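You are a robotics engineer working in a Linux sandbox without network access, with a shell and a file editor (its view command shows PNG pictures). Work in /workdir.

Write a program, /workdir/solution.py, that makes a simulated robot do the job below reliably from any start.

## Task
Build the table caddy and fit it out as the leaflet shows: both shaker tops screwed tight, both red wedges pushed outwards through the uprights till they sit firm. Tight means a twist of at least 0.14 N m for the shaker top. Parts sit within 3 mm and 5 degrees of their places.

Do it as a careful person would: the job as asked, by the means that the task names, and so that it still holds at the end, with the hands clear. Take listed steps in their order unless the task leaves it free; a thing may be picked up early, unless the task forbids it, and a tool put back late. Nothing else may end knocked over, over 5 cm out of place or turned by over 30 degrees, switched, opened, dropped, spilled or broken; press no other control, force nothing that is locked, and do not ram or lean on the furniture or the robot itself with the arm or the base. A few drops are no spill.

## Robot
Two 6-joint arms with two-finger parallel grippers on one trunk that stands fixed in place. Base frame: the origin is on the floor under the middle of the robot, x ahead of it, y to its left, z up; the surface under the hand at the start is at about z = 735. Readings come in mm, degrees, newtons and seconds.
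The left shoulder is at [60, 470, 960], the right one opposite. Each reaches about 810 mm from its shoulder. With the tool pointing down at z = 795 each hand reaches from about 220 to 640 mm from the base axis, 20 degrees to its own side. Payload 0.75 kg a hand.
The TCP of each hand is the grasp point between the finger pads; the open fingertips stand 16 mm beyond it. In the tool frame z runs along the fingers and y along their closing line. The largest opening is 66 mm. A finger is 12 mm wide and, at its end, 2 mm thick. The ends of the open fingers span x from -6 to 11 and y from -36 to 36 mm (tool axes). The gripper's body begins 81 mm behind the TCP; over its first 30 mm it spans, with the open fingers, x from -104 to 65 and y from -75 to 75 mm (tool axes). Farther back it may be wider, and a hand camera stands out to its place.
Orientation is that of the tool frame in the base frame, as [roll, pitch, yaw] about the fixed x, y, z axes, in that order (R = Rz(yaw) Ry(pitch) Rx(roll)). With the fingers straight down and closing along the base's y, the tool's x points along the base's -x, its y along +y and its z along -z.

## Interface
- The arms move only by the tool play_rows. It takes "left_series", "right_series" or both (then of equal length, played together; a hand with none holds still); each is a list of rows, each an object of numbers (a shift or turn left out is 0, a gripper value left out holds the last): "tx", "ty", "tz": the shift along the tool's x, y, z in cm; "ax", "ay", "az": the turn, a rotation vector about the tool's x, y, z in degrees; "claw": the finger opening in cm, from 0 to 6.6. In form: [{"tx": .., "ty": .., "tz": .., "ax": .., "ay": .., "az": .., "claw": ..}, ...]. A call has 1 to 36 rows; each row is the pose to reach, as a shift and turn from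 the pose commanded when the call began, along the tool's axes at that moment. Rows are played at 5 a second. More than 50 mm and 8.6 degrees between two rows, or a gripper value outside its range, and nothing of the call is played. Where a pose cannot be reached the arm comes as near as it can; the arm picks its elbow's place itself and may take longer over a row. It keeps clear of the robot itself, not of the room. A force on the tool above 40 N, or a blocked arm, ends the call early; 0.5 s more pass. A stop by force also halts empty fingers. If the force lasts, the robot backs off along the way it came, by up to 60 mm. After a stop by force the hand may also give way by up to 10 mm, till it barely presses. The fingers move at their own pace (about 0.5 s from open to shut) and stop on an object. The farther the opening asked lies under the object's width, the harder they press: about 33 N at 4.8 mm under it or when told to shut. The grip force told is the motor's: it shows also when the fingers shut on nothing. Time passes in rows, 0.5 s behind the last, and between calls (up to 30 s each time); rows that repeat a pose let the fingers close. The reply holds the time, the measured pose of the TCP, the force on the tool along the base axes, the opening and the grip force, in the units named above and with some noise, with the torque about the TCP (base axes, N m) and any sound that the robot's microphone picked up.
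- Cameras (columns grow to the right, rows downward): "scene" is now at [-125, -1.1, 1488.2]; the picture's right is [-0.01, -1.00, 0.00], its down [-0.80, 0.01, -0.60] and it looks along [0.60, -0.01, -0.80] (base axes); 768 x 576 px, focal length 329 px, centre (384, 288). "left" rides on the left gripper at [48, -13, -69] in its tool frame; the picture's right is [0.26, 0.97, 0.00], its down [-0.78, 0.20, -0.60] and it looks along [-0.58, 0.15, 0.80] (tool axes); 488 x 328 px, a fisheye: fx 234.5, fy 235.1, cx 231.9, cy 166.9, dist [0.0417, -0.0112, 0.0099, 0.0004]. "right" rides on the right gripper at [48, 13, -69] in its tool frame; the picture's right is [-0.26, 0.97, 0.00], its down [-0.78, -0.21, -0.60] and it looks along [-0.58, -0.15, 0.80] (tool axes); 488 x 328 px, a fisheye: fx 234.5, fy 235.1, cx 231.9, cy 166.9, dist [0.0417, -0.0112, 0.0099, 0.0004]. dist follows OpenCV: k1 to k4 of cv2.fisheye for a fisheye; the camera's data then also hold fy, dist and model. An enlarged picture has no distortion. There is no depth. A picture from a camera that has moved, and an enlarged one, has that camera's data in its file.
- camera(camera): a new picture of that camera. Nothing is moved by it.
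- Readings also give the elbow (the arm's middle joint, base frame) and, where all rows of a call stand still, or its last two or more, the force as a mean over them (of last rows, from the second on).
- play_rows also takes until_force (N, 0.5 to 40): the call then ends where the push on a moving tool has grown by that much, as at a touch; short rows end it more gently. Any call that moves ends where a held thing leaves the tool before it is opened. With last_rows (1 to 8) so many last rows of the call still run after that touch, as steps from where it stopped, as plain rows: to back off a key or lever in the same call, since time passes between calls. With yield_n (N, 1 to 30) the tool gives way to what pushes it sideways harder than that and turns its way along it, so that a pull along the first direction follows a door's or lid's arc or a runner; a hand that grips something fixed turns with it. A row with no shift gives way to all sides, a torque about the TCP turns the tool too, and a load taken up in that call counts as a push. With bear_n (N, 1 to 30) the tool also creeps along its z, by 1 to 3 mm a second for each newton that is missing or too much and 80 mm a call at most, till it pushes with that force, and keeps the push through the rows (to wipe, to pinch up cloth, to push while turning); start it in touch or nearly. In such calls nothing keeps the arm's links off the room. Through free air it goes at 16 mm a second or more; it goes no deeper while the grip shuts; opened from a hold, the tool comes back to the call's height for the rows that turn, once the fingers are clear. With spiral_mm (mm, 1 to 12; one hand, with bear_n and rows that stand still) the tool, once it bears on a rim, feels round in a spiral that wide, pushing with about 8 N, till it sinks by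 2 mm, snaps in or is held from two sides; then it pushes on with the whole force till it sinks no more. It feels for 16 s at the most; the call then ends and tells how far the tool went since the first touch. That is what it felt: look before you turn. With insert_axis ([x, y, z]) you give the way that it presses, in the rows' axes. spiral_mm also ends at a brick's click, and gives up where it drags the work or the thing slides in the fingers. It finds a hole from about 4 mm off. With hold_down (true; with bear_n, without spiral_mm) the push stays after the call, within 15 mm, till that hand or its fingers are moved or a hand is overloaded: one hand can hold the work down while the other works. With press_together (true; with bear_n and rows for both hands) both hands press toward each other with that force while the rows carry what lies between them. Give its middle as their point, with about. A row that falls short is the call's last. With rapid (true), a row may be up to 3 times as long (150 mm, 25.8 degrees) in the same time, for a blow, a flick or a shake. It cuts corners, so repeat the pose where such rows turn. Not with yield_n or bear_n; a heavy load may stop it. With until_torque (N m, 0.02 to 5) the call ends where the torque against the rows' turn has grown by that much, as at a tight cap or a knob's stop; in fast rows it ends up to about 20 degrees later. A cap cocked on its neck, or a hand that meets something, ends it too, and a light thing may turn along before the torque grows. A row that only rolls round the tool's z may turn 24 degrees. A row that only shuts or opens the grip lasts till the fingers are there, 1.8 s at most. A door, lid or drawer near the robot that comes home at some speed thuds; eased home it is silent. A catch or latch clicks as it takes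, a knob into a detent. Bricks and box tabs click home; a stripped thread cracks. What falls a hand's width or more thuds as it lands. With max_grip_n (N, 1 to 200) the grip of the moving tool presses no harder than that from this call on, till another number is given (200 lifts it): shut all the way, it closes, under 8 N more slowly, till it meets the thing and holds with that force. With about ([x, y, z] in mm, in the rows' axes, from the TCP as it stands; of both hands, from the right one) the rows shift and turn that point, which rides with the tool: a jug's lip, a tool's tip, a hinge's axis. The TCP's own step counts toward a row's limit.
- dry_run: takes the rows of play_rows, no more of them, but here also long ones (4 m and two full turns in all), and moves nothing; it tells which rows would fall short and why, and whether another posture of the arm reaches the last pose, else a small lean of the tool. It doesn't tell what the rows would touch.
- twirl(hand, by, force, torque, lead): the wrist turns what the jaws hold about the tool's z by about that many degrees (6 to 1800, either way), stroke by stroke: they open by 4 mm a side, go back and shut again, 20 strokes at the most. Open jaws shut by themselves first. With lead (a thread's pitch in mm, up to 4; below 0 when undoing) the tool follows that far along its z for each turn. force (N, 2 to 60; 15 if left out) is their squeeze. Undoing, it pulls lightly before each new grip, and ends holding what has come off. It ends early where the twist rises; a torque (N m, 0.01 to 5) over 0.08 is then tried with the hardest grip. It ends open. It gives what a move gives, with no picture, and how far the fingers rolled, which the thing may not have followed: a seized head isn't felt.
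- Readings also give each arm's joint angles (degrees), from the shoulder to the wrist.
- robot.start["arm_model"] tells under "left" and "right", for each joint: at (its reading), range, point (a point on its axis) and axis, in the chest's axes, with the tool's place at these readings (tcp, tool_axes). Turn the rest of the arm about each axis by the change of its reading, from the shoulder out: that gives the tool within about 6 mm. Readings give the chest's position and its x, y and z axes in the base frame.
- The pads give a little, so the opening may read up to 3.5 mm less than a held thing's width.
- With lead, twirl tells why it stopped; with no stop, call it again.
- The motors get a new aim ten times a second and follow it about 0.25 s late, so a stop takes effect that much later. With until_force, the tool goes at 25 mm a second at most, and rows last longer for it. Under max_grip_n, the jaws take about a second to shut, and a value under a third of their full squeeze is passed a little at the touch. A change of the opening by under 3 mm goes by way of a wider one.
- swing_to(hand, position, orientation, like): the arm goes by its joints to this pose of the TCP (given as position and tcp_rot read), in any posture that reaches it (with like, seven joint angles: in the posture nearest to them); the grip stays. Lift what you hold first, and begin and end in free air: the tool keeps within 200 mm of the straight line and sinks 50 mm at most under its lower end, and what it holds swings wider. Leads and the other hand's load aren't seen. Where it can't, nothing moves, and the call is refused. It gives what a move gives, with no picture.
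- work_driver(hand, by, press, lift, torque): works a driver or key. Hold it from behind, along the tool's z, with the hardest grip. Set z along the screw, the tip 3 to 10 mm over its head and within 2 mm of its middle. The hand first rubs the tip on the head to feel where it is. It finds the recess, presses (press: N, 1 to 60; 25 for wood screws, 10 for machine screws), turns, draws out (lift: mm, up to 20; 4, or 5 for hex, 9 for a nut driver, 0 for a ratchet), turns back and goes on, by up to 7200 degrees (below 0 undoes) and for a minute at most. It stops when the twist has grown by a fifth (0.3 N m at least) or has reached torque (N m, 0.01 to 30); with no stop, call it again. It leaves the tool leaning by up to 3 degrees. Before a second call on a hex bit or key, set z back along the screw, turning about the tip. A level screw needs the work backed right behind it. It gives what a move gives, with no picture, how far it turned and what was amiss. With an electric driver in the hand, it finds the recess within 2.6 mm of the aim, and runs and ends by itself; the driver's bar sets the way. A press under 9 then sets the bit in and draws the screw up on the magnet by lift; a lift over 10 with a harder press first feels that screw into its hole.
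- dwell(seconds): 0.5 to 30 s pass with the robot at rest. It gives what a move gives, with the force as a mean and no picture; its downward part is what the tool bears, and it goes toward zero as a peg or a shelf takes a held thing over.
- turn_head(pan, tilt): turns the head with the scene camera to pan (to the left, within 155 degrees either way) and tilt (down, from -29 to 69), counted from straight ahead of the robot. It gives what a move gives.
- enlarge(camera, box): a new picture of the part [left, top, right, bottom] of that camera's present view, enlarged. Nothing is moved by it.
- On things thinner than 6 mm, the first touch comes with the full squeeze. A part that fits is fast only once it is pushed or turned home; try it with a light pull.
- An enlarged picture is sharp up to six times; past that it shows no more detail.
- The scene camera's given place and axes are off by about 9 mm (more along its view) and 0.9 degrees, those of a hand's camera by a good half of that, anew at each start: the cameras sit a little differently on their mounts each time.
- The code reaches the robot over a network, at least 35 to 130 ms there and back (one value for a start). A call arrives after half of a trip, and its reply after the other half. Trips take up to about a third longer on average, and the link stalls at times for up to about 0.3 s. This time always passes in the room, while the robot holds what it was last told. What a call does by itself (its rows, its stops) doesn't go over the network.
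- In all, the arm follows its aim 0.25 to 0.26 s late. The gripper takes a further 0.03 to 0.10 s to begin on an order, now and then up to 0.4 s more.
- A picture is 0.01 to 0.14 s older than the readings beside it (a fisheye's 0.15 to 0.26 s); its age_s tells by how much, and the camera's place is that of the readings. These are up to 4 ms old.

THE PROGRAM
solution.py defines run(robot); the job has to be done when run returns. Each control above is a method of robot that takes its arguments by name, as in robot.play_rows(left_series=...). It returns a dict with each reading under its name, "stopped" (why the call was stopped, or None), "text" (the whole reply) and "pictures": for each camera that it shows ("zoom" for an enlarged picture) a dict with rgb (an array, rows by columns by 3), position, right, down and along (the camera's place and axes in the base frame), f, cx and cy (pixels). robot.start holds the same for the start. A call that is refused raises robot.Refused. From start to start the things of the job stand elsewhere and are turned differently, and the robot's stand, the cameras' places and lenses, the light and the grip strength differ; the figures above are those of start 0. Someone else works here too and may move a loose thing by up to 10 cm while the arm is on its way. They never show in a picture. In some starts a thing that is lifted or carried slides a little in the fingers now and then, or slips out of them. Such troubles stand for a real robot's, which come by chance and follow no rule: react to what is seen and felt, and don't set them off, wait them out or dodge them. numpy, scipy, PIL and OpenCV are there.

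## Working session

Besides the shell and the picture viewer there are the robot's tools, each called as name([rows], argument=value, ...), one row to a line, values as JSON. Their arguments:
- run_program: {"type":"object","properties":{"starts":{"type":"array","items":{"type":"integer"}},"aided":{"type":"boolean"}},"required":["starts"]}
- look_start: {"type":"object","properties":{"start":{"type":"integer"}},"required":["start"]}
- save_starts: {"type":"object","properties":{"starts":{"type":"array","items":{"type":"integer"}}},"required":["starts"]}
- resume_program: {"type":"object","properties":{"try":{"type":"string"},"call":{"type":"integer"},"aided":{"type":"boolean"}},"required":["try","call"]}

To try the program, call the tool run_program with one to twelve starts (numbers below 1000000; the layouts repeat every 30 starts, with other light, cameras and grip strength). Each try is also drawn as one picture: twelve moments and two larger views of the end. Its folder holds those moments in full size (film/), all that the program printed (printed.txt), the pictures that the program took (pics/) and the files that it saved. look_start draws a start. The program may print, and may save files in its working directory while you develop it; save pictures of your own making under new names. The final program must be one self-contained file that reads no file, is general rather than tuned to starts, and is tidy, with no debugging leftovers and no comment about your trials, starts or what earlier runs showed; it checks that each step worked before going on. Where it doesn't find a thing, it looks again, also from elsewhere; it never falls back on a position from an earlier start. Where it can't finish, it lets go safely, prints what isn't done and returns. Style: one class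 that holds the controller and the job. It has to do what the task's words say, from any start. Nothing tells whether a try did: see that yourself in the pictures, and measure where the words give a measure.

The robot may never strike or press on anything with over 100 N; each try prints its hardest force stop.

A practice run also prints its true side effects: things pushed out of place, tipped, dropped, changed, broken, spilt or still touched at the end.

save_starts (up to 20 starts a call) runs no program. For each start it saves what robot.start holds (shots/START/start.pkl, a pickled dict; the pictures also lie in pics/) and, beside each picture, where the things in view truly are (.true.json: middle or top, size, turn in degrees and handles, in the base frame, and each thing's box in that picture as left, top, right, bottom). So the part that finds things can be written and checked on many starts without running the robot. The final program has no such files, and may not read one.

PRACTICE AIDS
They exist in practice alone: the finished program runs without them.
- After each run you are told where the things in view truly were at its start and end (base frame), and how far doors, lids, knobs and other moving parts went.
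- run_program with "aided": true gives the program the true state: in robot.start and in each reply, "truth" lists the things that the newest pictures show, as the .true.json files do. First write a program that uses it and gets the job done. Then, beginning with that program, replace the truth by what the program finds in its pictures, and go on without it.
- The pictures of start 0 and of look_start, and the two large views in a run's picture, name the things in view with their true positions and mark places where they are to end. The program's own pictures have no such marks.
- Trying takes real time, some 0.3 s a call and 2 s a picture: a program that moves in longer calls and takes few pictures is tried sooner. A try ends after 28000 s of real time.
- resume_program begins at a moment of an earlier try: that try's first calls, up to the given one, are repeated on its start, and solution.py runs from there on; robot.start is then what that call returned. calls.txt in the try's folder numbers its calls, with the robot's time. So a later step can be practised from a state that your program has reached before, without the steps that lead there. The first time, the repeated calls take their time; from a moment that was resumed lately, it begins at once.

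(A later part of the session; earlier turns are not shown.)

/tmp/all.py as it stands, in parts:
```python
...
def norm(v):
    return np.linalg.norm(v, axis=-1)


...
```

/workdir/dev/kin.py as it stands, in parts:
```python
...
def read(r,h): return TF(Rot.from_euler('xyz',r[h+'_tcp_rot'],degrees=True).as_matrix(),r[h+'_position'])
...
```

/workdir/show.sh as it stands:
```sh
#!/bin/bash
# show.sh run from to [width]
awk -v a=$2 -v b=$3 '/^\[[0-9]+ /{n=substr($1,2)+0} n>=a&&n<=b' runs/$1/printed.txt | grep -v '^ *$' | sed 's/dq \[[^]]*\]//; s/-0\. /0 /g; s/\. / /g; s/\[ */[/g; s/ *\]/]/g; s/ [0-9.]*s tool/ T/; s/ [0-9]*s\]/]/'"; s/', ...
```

```bash
cd /workdir && export OMP_NUM_THREADS=1 && cat > dev/stats.py <<'E'
import re,glob,sys,numpy as np
np.set_printoptions(precision=1,suppress=True,linewidth=200)
N={'upL':('upright',-108,0),'upR':('upright',108,0),'plate':('plate',0,0),'hoL':('holder',-46,57),'hoR':('holder',46,57),'pot':('pot',0,-56),'shL':('shaker',-66,-56),'shR':('shaker',66,-56),'bar':('bar',0,0),'weL':('wedge',-100.5,0),'weR':('wedge',100.5,0)}
def parse(l):
    P=[(m[1],np.array(m[2].split(),float)[:2]) for m in re.finditer(r'\| (\w+) \[([^\]]*)\]',l)]
    return np.array([min([p-[x,y] for k,p in P if k==n]+[np.array([99,99.])],key=np.linalg.norm) for n,x,y in N.values()])
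T=[];S=[]
for run in sorted(sum([glob.glob('runs/'+a+'*') for a in sys.argv[1:]],[])):
    txt=open(run+'/printed.txt').read()
    if 'END ok' not in txt: continue
    T.append(parse(re.findall(r'TRUTH base.*',txt)[-1])); S.append(parse(re.findall(r'SEEN.*',txt)[-1]))
T=np.array(T);S=np.array(S); print(len(T))
for i,k in enumerate(N): print('%-6s'%k,'truth',T[:,i].mean(0),'sd',T[:,i].std(0),'max %.1f'%np.linalg.norm(T[:,i],axis=1).max(),'| seen',S[:,i].mean(0),'sd',S[:,i].std(0),'max %.1f'%np.linalg.norm(S[:,i],axis=1).max(),'| diff sd',(T-S)[:,i].std(0))
E
python3 dev/stats.py 029 031 032; n=$(grep -m1 '>> fit_in left pierced' runs/032_start4/printed.txt | sed 's/\[\([0-9]*\) .*/\1/'); ./show.sh 032_start4 $n $((n+45)) 260 | grep 'drive\|>>\|SEEN\|TRUTH\|enrol' | cut -c1-110 | head -20;  grep SEEN runs/032_start4/printed.txt | cut -c1-420 | sed 's/  */ /g'
```

```text
17
upL    truth [-0.2  0.1] sd [0.4 0.5] max 1.3 | seen [-0.   0.2] sd [0.2 0.3] max 0.8 | diff sd [0.4 0.6]
upR    truth [-0.1  0.1] sd [0.3 0.9] max 1.5 | seen [0.2 0.2] sd [0.2 0.2] max 0.7 | diff sd [0.4 0.8]
plate  truth [-0.6  0.4] sd [0.5 0.7] max 1.4 | seen [-0.3  0.3] sd [0.2 0.5] max 1.0 | diff sd [0.6 0.4]
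hoL    truth [-0.8 -0.1] sd [0.8 0.7] max 2.5 | seen [-0.3 -0.3] sd [0.4 0.5] max 1.8 | diff sd [0.6 0.4]
hoR    truth [-0.9  0.2] sd [0.7 0.7] max 2.1 | seen [-0.6 -0.3] sd [0.4 0.3] max 1.4 | diff sd [0.5 0.5]
pot    truth [-1.  -0.1] sd [0.9 0.7] max 2.5 | seen [-0.6 -0.1] sd [0.4 0.3] max 1.5 | diff sd [0.6 0.5]
shL    truth [-1.1  0.1] sd [0.7 0.7] max 2.7 | seen [-0.7  0.9] sd [0.4 0.4] max 2.5 | diff sd [0.5 0.5]
shR    truth [-1.2  0.6] sd [0.7 1.1] max 2.7 | seen [-0.5  1.2] sd [0.5 0.5] max 2.5 | diff sd [0.5 0.9]
bar    truth [-0.1  0.1] sd [0.6 0.6] max 1.4 | seen [ 0.2 -0.1] sd [0.3 0.5] max 1.0 | diff sd [0.5 0.5]
weL    truth [-1.9  0.3] sd [0.7 0.8] max 3.0 | seen [-1.5 -0.1] sd [0.4 0.3] max 2.2 | diff sd [0.4 0.6]
weR    truth [2.3 0. ] sd [0.7 0.8] max 3.6 | seen [ 2.2 -0.1] sd [0.6 0.3] max 3.2 | diff sd [0.6 0.8]
[221] >> fit_in left pierced plate
[229] drive l 6 contact err [-0.6 -0.4 0.3 0 0.1 -0.1] F [4.9, -10.2, -0.9] T [0.07, 0.06, 0.08] w 26.6
[232] drive l 7 contact err [0 -0.6 0.2 -0.2 -0.1 -0.3] F [0.2, 0.0, 0.9] T [0.09, -0.01, 0.13] w 26.6
[242] drive l 7 contact err [-0.4 0.3 -0.3 -0.1 0.1 -0.1] F [0.7, -2.0, 0.0] T [0.08, 0.0, 0.13] w 26.6
[245] drive l 7 contact err [-0.6 0.7 -0.3 0.1 0 0] F [-0.2, 0.6, 0.4] T [0.07, 0.0, 0.12] w 26.6
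[246] drive l 7 contact err [0 0.1 0.4 0.1 -0.1 0] F [0.3, 0.0, 0.7] T [0.07, -0.02, 0.14] w 26.6
[247] drive l 7 contact err [0.3 -0.1 1.2 -0.1 -0.2 0.1] F [0.3, -1.5, -0.5] T [0.1, 0.01, 0.12] w 26.6
[248] drive l 7 contact err [-0.2 0.3 -0.5 0 0.2 -0.1] F [-1.8, 4.3, 0.2] T [-0.09, -0.1, -0.04] w 26.6
[249] drive l 7 contact err [-0.7 0.1 1.3 0.1 0.4 0] F [-3.6, 7.3, 1.5] T [0.03, -0.06, 0.08] w 26.6
[250] drive l 5 contact err [-0.6 -0.5 2 -0.2 -0.1 -0.3] F [-1.7, 5.2, 2.8] T [-0.23, -0.04, -0.14] w 26.6
[252] >> release left
[256] enrol pierced plate True [0.3 0.2]
[257] TRUTH base [397 -23 735.] -89 | plate [-1 0.] z46.0 y0 t0
[257] SEEN | plate [0 -0.3 45.9] t0.0
[257] >> install left holder
[260] >> pick holder
[173 307s] SEEN | upright [-108.4 0.3 0.8] t0.0
[204 341s] SEEN | upright [107.9 -0.2 1.7] t0.1 | upright [-108.3 0.3 1. ] t0.1
[257 413s] SEEN | plate [-0. -0.3 45.9] t0.0
[304 471s] SEEN | holder [-44.3 58.4 15.8] t0.3
[347 525s] SEEN | holder [-44.8 57.5 16.2] t0.4 | holder [47. 58. 16.4] t0.4
[383 574s] SEEN | pot [ -0.3 -56.6 16. ] t0.1
[422 622s] SEEN | shaker [-65.5 -56.2 16.2] t0.2
[459 678s] SEEN | shaker [-66. -55.7 16. ] t0.0 | shaker [ 65.2 -56.2 16.2] t0.2
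[489 725s] SEEN | top [-66.3 -55.6 86.5] t0.1
[563 881s] SEEN | shaker [-66.7 -55.5 16.1] t0.1 | shaker [ 65.7 -56. 16. ] t0.1 | top [-66.4 -56.5 80.7] t0.6
[613 961s] SEEN | shaker [-64.5 -57.1 17.1] t0.6 | shaker [ 66.2 -56. 16. ] t0.2 | top [-64.2 -56.7 80.2] t0.1
[645 1014s] SEEN | top [-64.4 -56. 79.5] t0.5 | top [ 65.5 -55.7 86.4] t0.3
[716 1163s] SEEN | shaker [-66.2 -55.3 16.1] t0.8 | shaker [ 66.6 -55.2 16. ] t0.5 | top [-66.6 -54.7 79.4] t0.5 | top [ 66.3 -55.7 80.9] t0.6
[776 1255s] SEEN | shaker [-67.7 -55.6 16.8] t0.5 | shaker [ 64.5 -54.7 17.2] t0.6 | top [-68.2 -55.4 80.1] t0.1 | top [ 64.1 -54.3 80.4] t0.2
[814 1305s] SEEN | bar [ -0.4 0.6 185.6] t0.2
[853 1358s] SEEN | wedge [-93.8 0.4 199.7] t0.6
[903 1434s] SEEN | wedge [ 99.3 0.2 199.7] t0.3 | wedge [-101.3 0.3 200. ] t0.2
[935 1464s] SEEN | holder [-46.1 57.5 16. ] t0.1 | holder [45.7 57. 16. ] t0.3 | plate [-0.1 0.8 46. ] t0.1 | shaker [-66.7 -55.3 16. ] t0.1 | shaker [ 65.4 -54.7 16. ] t0.2 | pot [ -0.8 -56.3 16. ] t0.0 | bar [ 0.5 -0.1 186. ] t0.2 | upright [108.1 0.3 1. ] t0.0 | upright [-107.9 -0.1 1. ] t0.0 | top [-67.1 -54.9 79.2] t0.1 | top [ 65.1 -53.9 79.3] t0.1 | wedge [102.4 0.2 200.1] t0.1 | wedge [-
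```

```bash
cd /workdir && wc -l src/* && cat src/h_see.py
```

```text
   103 src/a_geom.py
   220 src/b_shapes.py
   294 src/c_vision.py
   204 src/d_arm.py
   100 src/e_parts.py
   123 src/f_find.py
   278 src/g_control.py
   361 src/h_see.py
   170 src/i_handle.py
   451 src/j_job.py
     4 src/z_run.py
  2308 total

    # ------------------------------------------------------------ seeing

    def eye(self, camera):
        return self.scene if camera == "scene" else self.tool(self.arms[camera]) @ self.arms[camera].mount

    def photograph(self, camera, point, radius):
        """An enlarged view of what lies within the radius round the point."""
        lens, ahead = self.lenses[camera], local(self.eye(camera), point)
        if camera == "scene":
            size = np.clip(2 * radius * lens.focal[1] / ahead[2], 96, lens.size[1]) * np.array([4 / 3, 1])
        else:
            size = np.clip(2 * np.arctan(radius / norm(ahead)) * lens.focal[1], 110, 320) * np.ones(2)
        middle = np.clip(project(lens, ahead), size / 2, lens.size - size / 2)
        reply = self.robot.enlarge(camera=camera, box=np.r_[middle - size / 2, middle + size / 2].tolist())
        view = make_view(reply["pictures"]["zoom"])
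        view.camera, view.tint = camera, view.tint - self.grey.get(camera, 0)
        return view

    def tool_doubt(self, arm):
        slope = calibrated(arm.hand, arm.unknowns, arm.joints)[1]
        return np.linalg.cholesky(slope @ arm.covariance @ slope.T + MODEL_NOISE)

    def measure(self, views, doubts, arm=None, wide=True):
        """Fits the things of the (thing, doubt) pairs, and the arm's tool, to the views.

        Nothing is changed. For each thing the result holds its pose, the number of its edge
        points in sight and the share of them that was found.
        """
        tools = {hand: frame(self.tool(other), self.tool_doubt(other) if other is arm else FIXED)
                 for hand, other in self.arms.items()}
        limbs = {hand: [(shape, frame(place, carrier=tools[hand])) for shape, place in self.arm_bodies(other)]
                 for hand, other in self.arms.items()}
        carriers = {id(other.load): tools[hand] for hand, other in self.arms.items()}
        wanted, frames, base = {id(thing): doubt for thing, doubt in doubts}, {}, None
        for thing in sorted(self.things + [thing for thing, _ in doubts], key=lambda thing: thing.kind is not BASE):
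            if id(thing) not in frames:
                carrier = carriers.get(id(thing), base if thing.seat is not None else None)
                pivot = apply(carrier.start, FINGERTIP) if id(thing) in carriers else None if carrier else centre_of(thing)
                frames[id(thing)] = thing.kind.shape, frame(thing.pose, wanted.get(id(thing), FIXED), pivot, carrier)
                base = frames[id(thing)][1] if thing.kind is BASE else base
        standing = [(shape, frame(place)) for shape, place in self.fixtures] + list(frames.values())
        sightings = []
        for view in views:
            blockers = standing + [limb for hand in limbs for limb in limbs[hand][:2 if hand == view.camera else None]]
            camera = frame(self.eye(view.camera), carrier=tools.get(view.camera))
            shown = [frames[key] for key in wanted] + (limbs[arm.hand][:2] if arm and view.camera == "scene" else [])
            sightings += [sighting(view, camera, shape, body, blockers) for shape, body in shown]
        result = fit(sightings, wide)
        result.sightings, result.tool, result.things = sightings, arm and tools[arm.hand], []
        for thing, _ in doubts:
            body = frames[id(thing)][1]
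            own = [seen for seen in sightings if seen.body is body]
            count = sum(seen.count for seen in own)
            result.things.append(Record(thing=thing, pose=body.pose, count=count,
                                        match=sum(seen.match * seen.count for seen in own) / (count + 1e-9)))
        return result

    def accept(self, result, arm=None):
        """Takes over a measurement, and lets it improve the arm's calibration."""
        for seen in result.things:
            seen.thing.pose = seen.pose
        if arm is not None:
            tool, whiten = result.tool, np.linalg.inv(result.tool.doubt)
            gained = whiten.T @ (np.linalg.inv(result.covariance[tool.columns, tool.columns]) - np.eye(6)) @ whiten
            arm.fixes.append((arm.joints, tool.pose, np.linalg.solve(np.eye(6) + gained @ MODEL_NOISE, gained)))
            arm.unknowns, arm.covariance = solve_calibration(arm.hand, arm.unknowns, arm.fixes)
            arm.trim = inverse(calibrated(arm.hand, arm.unknowns, arm.joints)[0]) @ tool.pose
            if arm.load is not None:
                arm.grip = inverse(tool.pose) @ arm.load.pose

    def all_of(self, kind):
        return [thing for thing in self.things if thing.kind is kind]

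    def on_table(self, points, margin=0.0):
        return np.all(np.abs(local(self.table.pose, points)[..., :2]) < BENCH.shape.solids[0, 3:5] - margin, axis=-1)

    def set_grey(self, camera, views):
        """Takes the table's colour in these views as that camera's neutral."""
        grid = np.array(list(itertools.product(range(330, 700, 12), range(-520, 520, 12), [TABLE])))
        eye, tints = self.eye(camera), []
        for view in views:
            pixels = project(view, local(eye, grid))
            u, v = pixels[in_picture(view, pixels)].astype(int).T
            bare = ~silhouettes(view, eye, self.bodies())[v, u] & (view.lab[v, u, 0] > 30)
            tints.append(view.tint[v, u][bare])
        tints = np.vstack(tints)
        grey = np.median(tints, axis=0)
        for _ in range(3):
            grey = np.median(tints[np.argsort(norm(tints - grey))[:len(tints) // 2]], axis=0)
        self.grey[camera] = self.grey.get(camera, 0) + grey
        for view in views:
            view.tint = view.tint - grey

    def overview(self):
        return [self.photograph("scene", [470, y, 770], 250) for y in (380, 0, -400)]

    def screens(self, height, *but):
        """All that reaches above that height and so may hide what lies there."""
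        bodies = self.bodies(*but) + [body for arm in self.arms.values() for body in self.arm_bodies(arm)]
        return [(shape, place) for shape, place in bodies if apply(place, shape.corners)[:, 2].max() > height]

    def convincing(self, view, seen, least):
        """Whether a fitted part has its edges and its colour in the view; the more edges, the less colour counts."""
        kind = seen.thing.kind
        screens = self.screens(apply(seen.pose, kind.shape.centre)[2])
        colour = colour_share(view, self.eye(view.camera), kind, seen.pose, screens)
        return seen.match > least and seen.count > 25 and colour > min(0.4, 90 / seen.count)

    def bears(self, points, level):
        """Which of the points have something under them at that height over the table."""
        feet = np.c_[points[:, :2], np.full(len(points), TABLE + level), np.zeros(len(points))]
        return self.on_table(points, -20) & ((level == 0) | (np.abs(clearance(feet, self.bodies())) < 3))

    def detect(self, thing, views, rests, levels=(0,), least=0.62, leaning=0):
        """Takes for the missing part the likeliest one that the views show and a closer look confirms."""
        kind, candidates = thing.kind, []
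        for view, level in itertools.product(views, (16, 0) if kind is PLATE else levels):
            eye = self.eye(view.camera)
            known = cv2.dilate(silhouettes(view, eye, self.screens(TABLE + level + 3)).astype(np.uint8), np.ones((3, 3))) > 0
            allowed = partial(self.bears, level=0 if kind is PLATE else level)
            candidates += [(score, place, view.camera) for rest in rests
                           for score, place in propose(view, eye, kind, rest, known, TABLE + level, allowed)[:3]]
        tried = []
        for score, place, camera in sorted(candidates, key=lambda candidate: -candidate[0]):
            middle = apply(place, kind.shape.centre)
            if score < least or len(tried) > 2 or any(norm(middle - other) < 0.5 * kind.shape.radius for other in tried):
                continue
            tried.append(middle)
            view = self.photograph(camera, middle, kind.shape.radius + 12)
            rivals = [new_thing(kind, other) for rival, other, _ in candidates if rival > score - 0.2
                      and norm(apply(other, kind.shape.centre) - middle) < 0.5 * kind.shape.radius]
            doubts = [leaning_doubt(rival, self.eye(camera)[:3, 3], leaning) if leaning else loose_doubt(rival, 3)
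                      for rival in rivals]
            best = max((self.measure([view], [pair]).things[0] for pair in zip(rivals, doubts)), key=lambda seen: seen.match)
            if self.convincing(view, best, 0.72):
                self.found(thing, best.pose)
                return True
        return False

    def found(self, thing, place):
        thing.pose = place if thing.pose is None else nearest_turn(thing.kind, place, thing.pose)
        self.missing = [other for other in self.missing if other is not thing]
        self.things.append(thing)

    def lose(self, thing):
        self.things.remove(thing)
        self.missing.append(thing)
        thing.step, thing.seat, thing.fast = None, None, False

    def level_roughly(self):
        """Shifts and tilts the scene camera, and all that it has seen, so that this lies on the table."""
        pivot, rows, misses = self.table.pose[:3, 3], [], []
        for thing in self.things:
            corners = apply(thing.pose, thing.kind.shape.corners) - pivot
            rows.append(np.c_[np.ones(len(corners)), corners[:, 1], -corners[:, 0]])
            misses.append(thing.kind.shape.corners[:, 2] + first_level(thing) - TABLE - corners[:, 2])
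        change = twisted(np.eye(4), np.r_[0, 0, np.linalg.lstsq(np.vstack(rows), np.hstack(misses), rcond=None)[0], 0], pivot)
        self.scene = change @ self.scene
        for thing in self.things:
            thing.pose = change @ thing.pose

    def level_finely(self, views, things):
        """Fits the scene camera's height and tilt to things that lie flat."""
        camera = frame(self.scene, spread([0, 0, 2], [0.15, 0.15, 0]), self.table.pose[:3, 3])
        bodies = [(thing.kind.shape, frame(laid_flat(thing.pose, first_level(thing)), spread([4, 4, 0], [0, 0, 0.5])))
                  for thing in things]
        blockers = bodies + [(shape, frame(place)) for shape, place in self.screens(0, *self.things)]
        fit([sighting(view, camera, *body, blockers) for view in views for body in bodies])
        self.scene = camera.pose
        for thing, (_, body) in zip(things, bodies):
            thing.pose = body.pose

    def gather(self, views, kinds, leaning=0):
        """Finds the missing parts of these kinds that stand the right way up, the plainest first."""
        for least, kind in itertools.product((0.8, 0.62), kinds):
            for thing in [thing for thing in self.missing if thing.kind is kind]:
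                if not self.detect(thing, views, kind.rests[:1], least=least, leaning=leaning):
                    break

    def survey(self):
        """Clears the view and finds the table and what stands on it."""
        for hand, arm in self.arms.items():
            picture = self.robot.camera(camera=hand)["pictures"][hand]
            self.lenses[hand] = make_view(picture)
            arm.mount = inverse(forward(hand, arm.joints)[0]) @ camera_pose(picture)
        for arm in self.arms.values():
            self.swing(arm, self.solve(arm, PARKING[arm.hand]))
        self.things, self.missing = [], self.things + self.missing
        pan, tilt = next(self.head_turns)
        self.robot.turn_head(pan=pan, tilt=tilt)
        picture = self.robot.camera(camera="scene")["pictures"]["scene"]
        self.lenses["scene"], self.scene = make_view(picture), camera_pose(picture)
        views = self.overview()
        self.set_grey("scene", views)
        self.gather(views, (HOLDER, PLATE, BASE, RACK), leaning=1)
        if not self.things:
            raise RuntimeError("no part is in sight")
        self.level_roughly()
        closer = [self.photograph("scene", centre_of(thing), 140) for thing in self.things if thing.kind is not HOLDER]
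        self.level_finely(views + closer, self.things)
        self.gather(views, (HOLDER, PLATE, BASE, SHAKER, POT, BAR, RACK))
        if not (self.all_of(RACK) and self.all_of(PLATE)):
            raise RuntimeError("the plate or the rack of the uprights is not in sight")
        (rack,), (plate,) = self.all_of(RACK), self.all_of(PLATE)
        rack.pose = nearest_turn(RACK, laid_flat(rack.pose, TABLE), turn(Z, -90))
        self.table.pose = rack.pose @ turn(Z, 90) @ shift(40, 250, 0)
        for thing, socket in zip([thing for thing in self.missing if thing.kind is UPRIGHT], RACK_SOCKETS):
            self.found(thing, rack.pose @ socket)
        self.level_finely(views + closer, self.things + [self.table])
        self.gather(views, (HOLDER, SHAKER, POT, BAR, TOP, WEDGE))
        self.fixtures += [(BACK_OF_TABLE, self.table.pose), (BATTENS, plate.pose)]
        self.surveyed = True

    def viewpoints(self, arm, point, distances, margin=45):
        """Free tool poses, turned in all sorts of ways, from which the hand's camera sees the point."""
        count = 1500
        angles = self.random.uniform([-np.pi, 0, -np.pi], [np.pi, 0.75, np.pi], (count, 3))
        tools = np.tile(np.eye(4), (count, 1, 1))
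        tools[:, :3, :3] = Rotation.from_euler("ZYZ", angles).as_matrix() @ DOWN[:3, :3]
        ahead = apply(arm.mount, np.outer(self.random.uniform(*distances, count), unit([0, -0.33, 1])))
        tools[:, :3, 3] = point - np.einsum("nij,nj->ni", tools[:, :3, :3], ahead)
        eyes = (tools @ arm.mount)[:, :3, 3]
        tools = tools[(leeway(self.solve(arm, tools)) > 6) & (unit(eyes - point)[:, 2] > 0.6) & (tools[:, 2, 3] > TABLE + 110)]
        return tools[self.room(arm, self.solve(arm, tools), FULL_OPENING) > margin]

    def calibrate_mount(self, arm):
        """Finds the hand camera's true place from its view of the fingers."""
        camera, sightings = frame(arm.mount, spread(3.8, 0.35)), []
        for opening in (14, 40, FULL_OPENING):
            self.set_opening(arm, opening)
            view = self.photograph(arm.hand, apply(self.eye(arm.hand), [0, 0, 100]), 100)
            fingers = [(FINGERS[side], frame(shift(0, side * arm.width / 2, 0))) for side in FINGERS]
            sightings += [sighting(view, camera, *finger, fingers) for finger in fingers]
        fits = []
        for trial in range(12):
            camera.start = twisted(arm.mount, camera.doubt @ self.random.standard_normal(6) * min(trial, 1))
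            fits.append((fit(sightings).match, camera.pose))
            if fits[-1][0] > 0.85:
                break
        arm.mount = max(fits, key=lambda pair: pair[0])[1]

    def calibrate(self, arm):
        """Looks at the boards from the postures that tell most about the arm's errors."""
        marks = [thing for thing in self.things if thing.kind in (BASE, PLATE, RACK)]
        tools = np.vstack([self.viewpoints(arm, centre_of(mark), (230, 400))[:150] for mark in marks])
        slopes = np.array([calibrated(arm.hand, arm.unknowns, joints)[1] for joints in self.solve(arm, tools)])
        unused = np.ones(len(tools), bool)
        for attempt in range(16):
            gain = np.linalg.slogdet(slopes @ arm.covariance @ slopes.swapaxes(1, 2) + MODEL_NOISE)[1]
            best = np.argmax(np.where(unused & (leeway(self.solve(arm, tools)) > 0), gain, -np.inf))
            unused &= norm(tools[:, :3, 3] - tools[best, :3, 3]) > 40
            self.travel(arm, tools[best], margin=40)
            if attempt == 0 and not arm.fixes:
                self.calibrate_mount(arm)
            view = self.photograph(arm.hand, apply(self.eye(arm.hand), [0, -30, 100]), 75)
            result = self.measure([view], [(thing, FIXED) for thing in self.things], arm)
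            if result.match > 0.62 and result.count > 200:
                self.accept(result, arm)
                if arm.hand not in self.grey:
                    self.set_grey(arm.hand, [view])
            if len(arm.fixes) == FIXES:
                self.park(arm)
                return
        raise RuntimeError(f"the {arm.hand} arm could not be calibrated")

    # ------------------------------------------------------------ keeping track

    def views_of(self, point, radius, arm=None):
        return [self.photograph(camera, point, radius) for camera in ["scene"] + ([arm.hand] if arm else [])]

    def caddy_doubts(self, near):
        """Doubts for the rest of the caddy, if a thing is near it. Its parts are expected near their seats."""
        if self.base in self.missing or norm((centre_of(near) - self.base.pose[:3, 3])[:2]) > 160:
            return []
        self.base.pose = laid_flat(self.base.pose, TABLE)
        seated = [thing for thing in self.things if thing.seat is not None and thing is not near]
        for thing in seated:
            thing.pose = twisted(thing.pose, twist_between(thing.pose, self.base.pose @ thing.seat) * SEAT_PULL)
        return ([(self.base, loose_doubt(self.base, 1.5))] * (near is not self.base)
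                + [(thing, spread([0.6, 0.6, 0.25], 0.4)) for thing in seated])

    def sight(self, thing, arm=None, mm=3.0):
        """Measures a standing part anew; tells whether it is still about where it was."""
        views = self.views_of(centre_of(thing), thing.kind.shape.radius + (45 if arm else 15), arm)
        for doubt in (mm, 3 * mm):
            result = self.measure(views, [(thing, loose_doubt(thing, doubt)), *self.caddy_doubts(thing)], arm)
            if result.things[0].match > 0.7 and result.things[0].count > 20:
                self.accept(result, arm)
                return True
        return False

    def sight_load(self, arm):
        """Measures how the held part sits in the fingers, in which it may have slid."""
        views = self.views_of(centre_of(arm.load), arm.load.kind.shape.radius + 50, arm)
        doubt = np.kron(np.eye(2), self.tool(arm)[:3, :3]) @ IN_HAND
        others, results = self.caddy_doubts(arm.load), []
        for wider in (1, 3, 7):
            results.append(self.measure(views, [(arm.load, doubt * wider ** SLIDING), *others], arm))
            if results[-1].things[0].match > 0.8:
                break
        result = max(results, key=lambda result: result.things[0].match)
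        if result.things[0].match < 0.52 or arm.width < arm.plan.width / 2:
            raise RuntimeError(f"the {arm.load.kind.name} is not seen in the fingers")
        self.accept(result, arm)

    def review(self):
        """Checks that the loose parts are still where they were, and looks for those that are not."""
        views = self.overview()
        for thing in [thing for thing in self.things if thing.seat is None and thing.kind is not RACK]:
            seen = self.measure(views, [(thing, loose_doubt(thing, 1))], wide=False).things[0]
            if seen.count > 20 and seen.match < 0.6:
                self.park(*self.arms.values())
                if not self.sight(thing):
                    self.lose(thing)
        if self.missing:
            self.park(*self.arms.values())
            views = self.overview()
        for thing in sorted(self.missing, key=lambda thing: -thing.kind.shape.radius):
            if not self.detect(thing, views, thing.kind.rests[:1]) and thing.pose is not None:
                self.find(thing, views)

    def guess(self, thing):
        """Looks for a missing part straight under where it was last, where it may hang or lean."""
        view = self.photograph("scene", centre_of(thing) - 40 * Z, thing.kind.shape.radius + 70)
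        lowest = apply(thing.pose, thing.kind.shape.corners)[:, 2].min()
        guesses = [new_thing(thing.kind, shift(0, 0, -fall) @ thing.pose) for fall in np.arange(0, lowest - TABLE + 12, 12)]
        best = max((self.measure([view], [(guess, loose_doubt(guess, 8))]).things[0] for guess in guesses),
                   key=lambda seen: seen.match * min(seen.count, 40))
        if self.convincing(view, best, 0.8):
            self.found(thing, best.pose)
        return thing not in self.missing

    def find(self, thing, views):
        """Looks for a missing part however it lies, and then with the hands where the head can't see."""
        def shown_by(views):
            return any(self.detect(thing, views, thing.kind.rests, LEVELS, least, leaning) for least, leaning in ((0.62, 0), (0.5, 8)))

        if shown_by(views) or thing.pose is not None and self.guess(thing):
            return True
        grid = apply(self.table.pose, list(itertools.product(range(-345, 150, 30), range(-630, 640, 30), [12])))
        grid = grid[clearance(np.c_[grid, np.zeros(len(grid))], self.bodies()) > 5]
        odds = 0.1 + ~in_sight(grid, self.scene[:3, 3], self.bodies())
        if thing.pose is not None:
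            odds *= 1 + 8 * np.exp(-(norm(grid - centre_of(thing)) / 200) ** 2)
        near = norm(grid[:, None] - grid) < 90
        for _ in range(8):
            best = np.argmax(near @ odds)
            arm = self.arms["left" if grid[best, 1] > 0 else "right"]
            self.park(self.other(arm))
            tools = self.viewpoints(arm, grid[best], (220, 380))[:40]
            shown = [near[best] & in_sight(grid, (tool @ arm.mount)[:3, 3], self.bodies()) for tool in tools]
            odds[near[best]] *= 0.4
            if shown:
                choice = np.argmax(np.dot(shown, odds))
                odds[shown[choice]] *= 0.2
                self.travel(arm, tools[choice], FULL_OPENING, 40)
                if shown_by([self.photograph(arm.hand, grid[best], 140)]):
                    break
        self.park(*self.arms.values())
        return thing not in self.missing
```

```bash
cd /workdir && cat src/i_handle.py
```

```text
    # ------------------------------------------------------------ planning grasps

    def grasp_costs(self, arm, thing, place, rise, obstacles, grasps):
        """The cost of each grasp on each like turn of a part at that place; infinite where it is of no use."""
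        kind = thing.kind
        tools = place @ kind.turns @ (grasps.aims if place is thing.pose else grasps.holds)[:, None]
        costs = np.full(tools.shape[:2], np.inf)
        which, turns = np.nonzero(tools[..., 2, 2] < 0.1)
        tools = tools[which, turns]
        stages = np.array([tools @ shift(0, 0, -back) for back in (0, 20, kind.stand_off)] + [shift(0, 0, rise) @ tools])
        joints = self.solve(arm, stages)
        spare = leeway(joints).min(0)
        cost = (grasps.costs[which] + (np.arccos(np.clip(-tools[:, 2, 2], -1, 1)) / 0.5) ** 2
                + np.maximum(12 - spare, 0) / 6)
        usable = np.flatnonzero((spare > 0) & (np.ptp(joints, axis=0).max(1) < 1.3))
        beyond_view = np.clip(np.linalg.inv(grasps.holds[which])[:, 0, 3] - HAND_CAMERA[0, 0], 0, 60)
        for postures in joints:
            beads = self.arm_beads(arm, postures[usable], grasps.openings[which[usable]])
            fingers, rest = (clearance(group, obstacles, 16).min(1) for group in beads)
            rest = np.minimum(rest, trunk_room(arm.hand, postures[usable]))
            blind = hides(beads[1], place[:3, 3], self.scene[:3, 3]) * (0.1 + beyond_view[usable] / 15)
            cost[usable] += np.maximum(5 - fingers, 0) / 2 + (16 - rest) / 8 + blind
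            usable = usable[(fingers > 1) & (rest > 4)]
        costs[which[usable], turns[usable]] = cost[usable]
        return costs

    def options(self, thing, place, rise=LIFT, bodies=None, grasps=None):
        obstacles = [*(bodies or self.bodies(thing)), (BENCH.shape, self.table.pose)]
        return np.array([self.grasp_costs(arm, thing, place, rise, obstacles, grasps or thing.kind.grasps)
                         for arm in self.arms.values()])

    def seat_options(self, thing, step, station, bodies=None):
        seat, entry = station @ step.seat, shift(step.entries[0] * step.way)
        return self.options(thing, seat, 0, bodies) / 2 + self.options(thing, seat @ entry, LIFT, bodies) / 2

    def new_plan(self, thing, side, grasps, which, twin):
        return Record(arm=list(self.arms.values())[side], hold=grasps.holds[which], aim=grasps.aims[which],
                      width=grasps.widths[which], opening=grasps.openings[which], turn=thing.kind.turns[twin],
                      stand_off=thing.kind.stand_off)

    def best_plan(self, thing, picks, place, sets, grasps=None):
        """The cheapest arm and grasp that serve both to pick the part and to set it at that place, if any."""
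        total = picks.min(2) + sets.min(2)
        side, which = np.unravel_index(total.argmin(), total.shape)
        if np.isinf(total[side, which]):
            return None
        plan = self.new_plan(thing, side, grasps or thing.kind.grasps, which, picks[side, which].argmin())
        plan.cost, plan.place = total[side, which], place @ thing.kind.turns[sets[side, which].argmin()]
        return plan

    def spots(self, thing, rest, hands):
        """Free places on the table for a part lying so, the handiest for those pairs of arms first."""
        spots = self.table.pose @ planar(self.random.uniform([-350, -640, 0, 0], [100, 640, 0, 2 * np.pi], (3000, 4))) @ rest
        spots = spots[self.on_table(carried(spots, thing.kind.shape.corners[::3]), 25).all(1)]
        room = clearance(carried(spots, thing.kind.beads), self.bodies(thing) + self.reserved, 70).min(1)
        centres = spots[:, :3] @ [*thing.kind.shape.centre, 1]
        costs = ((70 - room) / 15 + norm(centres - centre_of(thing)) / 300
                 + 4 * ~in_sight(centres, self.scene[:3, 3], self.bodies(thing) + self.reserved)
                 + sum((stretch(centres)[able].min(0) / 70) ** 2 for able in hands))
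        order = [k for k in np.argsort(costs) if room[k] > 22][:150]
        return list(zip(spots[order], costs[order]))

    def shelves(self, thing):
        """Places on the built-in plate, over the pot's hole, where one arm can leave a holder for the other."""
        if thing.kind is not HOLDER or not self.occupant(STEPS[2]) or any(pot.step for pot in self.all_of(POT)):
            return []
        return [(self.base.pose @ shift(0, ROUND_ROW, LEVELS[2]) @ turn(Z, angle), 6) for angle in range(0, 90, 15)]

    # ------------------------------------------------------------ handling

    def reach(self, thing, plan):
        """Brings the open fingers round a part."""
        arm = plan.arm
        thing.pose = thing.pose @ plan.turn
        self.travel(arm, thing.pose @ plan.aim @ shift(0, 0, -plan.stand_off), plan.opening)
        planned = thing.pose
        if not self.sight(thing, arm) or not alike(thing.kind, thing.pose, planned, 10, 10):
            raise RuntimeError(f"the {thing.kind.name} is not where it was")
        arm.plan = plan
        self.settle(arm, thing.pose @ plan.aim @ shift(0, 0, -19))
        self.glide(arm, thing.pose @ plan.aim, 8, free=False)
        miss = local(thing.pose @ plan.aim, self.tool(arm)[:3, 3])
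        if miss[2] < -5 or norm(miss) > 9:
            raise RuntimeError(f"the fingers don't get round the {thing.kind.name}")

    def shut(self, arm):
        self.set_opening(arm, 0)
        if not -4.5 < arm.width - arm.plan.width < 3:
            raise RuntimeError(f"the {arm.hand} hand missed its grasp")

    def take_hold(self, thing, plan):
        arm = plan.arm
        self.park(self.other(arm))
        self.reach(thing, plan)
        self.shut(arm)
        thing.pose = thing.pose @ plan.aim @ inverse(plan.hold)
        arm.load, arm.grip, plan.origin = thing, inverse(self.tool(arm)) @ thing.pose, thing.pose

    def pick(self, thing, plan, rise=LIFT):
        self.take_hold(thing, plan)
        self.glide(plan.arm, shift(0, 0, rise) @ self.tool(plan.arm), 10)
        self.sight_load(plan.arm)

    def release(self, arm):
        """Opens the fingers and draws them back the way they came."""
        plan, arm.plan, arm.load = arm.plan, None, None
        self.set_opening(arm, max(plan.opening, arm.width + 6))
        self.glide(arm, self.tool(arm) @ shift(0, 0, -plan.stand_off))

    def set_down(self, arm, place):
        thing = arm.load
        self.travel(arm, shift(0, 0, LIFT) @ place @ inverse(arm.grip))
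        self.sight_load(arm)
        self.settle(arm, shift(0, 0, 19) @ place @ inverse(arm.grip), arm.grip[:3, 3], 1.2)
        self.ease(arm, shift(0, 0, -2) @ place @ inverse(arm.grip), -Z)
        if thing.pose[2, 3] > place[2, 3] + 7:
            raise RuntimeError(f"the {thing.kind.name} does not get down")
        self.release(arm)
        thing.pose = place
        if not self.sight(thing, arm):
            raise RuntimeError(f"the {thing.kind.name} did not stay where it was put")

    def set_aside(self, thing, wanted):
        """Moves a part to a free place from which one of the wanted grasps can take it, or else turns it over."""
        picks, plans = self.options(thing, thing.pose), []
        if np.isinf(picks).all() or np.isinf(wanted).all():
            raise RuntimeError(f"the {thing.kind.name} can't be grasped")
        hands = [np.isfinite(costs).any((1, 2)) for costs in (picks, wanted)]
        for rest in thing.kind.rests:
            righted = rest[2, 2] > thing.pose[2, 2] + 0.5
            for spot, cost in self.shelves(thing) + self.spots(thing, rest, hands):
                sets = self.options(thing, spot, bodies=self.bodies(thing) + self.reserved)
                plan, sequel = self.best_plan(thing, picks, spot, sets), self.best_plan(thing, sets, spot, wanted)
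                if plan and (sequel or righted):
                    plans.append((cost + plan.cost + (sequel.cost if sequel else 500), plan))
                if sum(cost < 500 for cost, _ in plans) >= 10:
                    break
            if any(cost < 500 for cost, _ in plans):
                break
        if not plans:
            raise RuntimeError(f"there is no place to set the {thing.kind.name} down")
        plan = min(plans, key=lambda pair: pair[0])[1]
        self.pick(thing, plan)
        self.set_down(plan.arm, plan.place)

    def rub(self, arm, goal, way):
        """Circles round the goal with a light push, so that the load finds its way in."""
        across, middle = unit(np.cross(way, X if abs(way[2]) > 0.7 else Z)), centre_of(arm.load)
        tools = [twisted(goal, np.r_[2.5 * rotation(angle * way) @ across, 0.012 * np.sin(2 * angle) * Z], middle)
                 for angle in np.linspace(0, 3 * np.pi, 13)]
        self.drive(arm, self.solve(arm, np.array(tools + [goal])), free=False)

    def ease(self, arm, goal, way):
        """Moves the load along the way to the goal, rubbing where it catches."""
        def left():
            return (goal - self.tool(arm))[:3, 3] @ way

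        def stage(length):
            return shift(min(length - left(), 0) * way) @ goal

        rubs = 0
        while rubs < 2:
            before = left()
            self.glide(arm, stage(26), 4 if before < 15 else 8, free=False)
            if before < 26 and left() < 5:
                return
            if before - left() < 16:
                rubs += 1
                self.rub(arm, stage(6), way)
```

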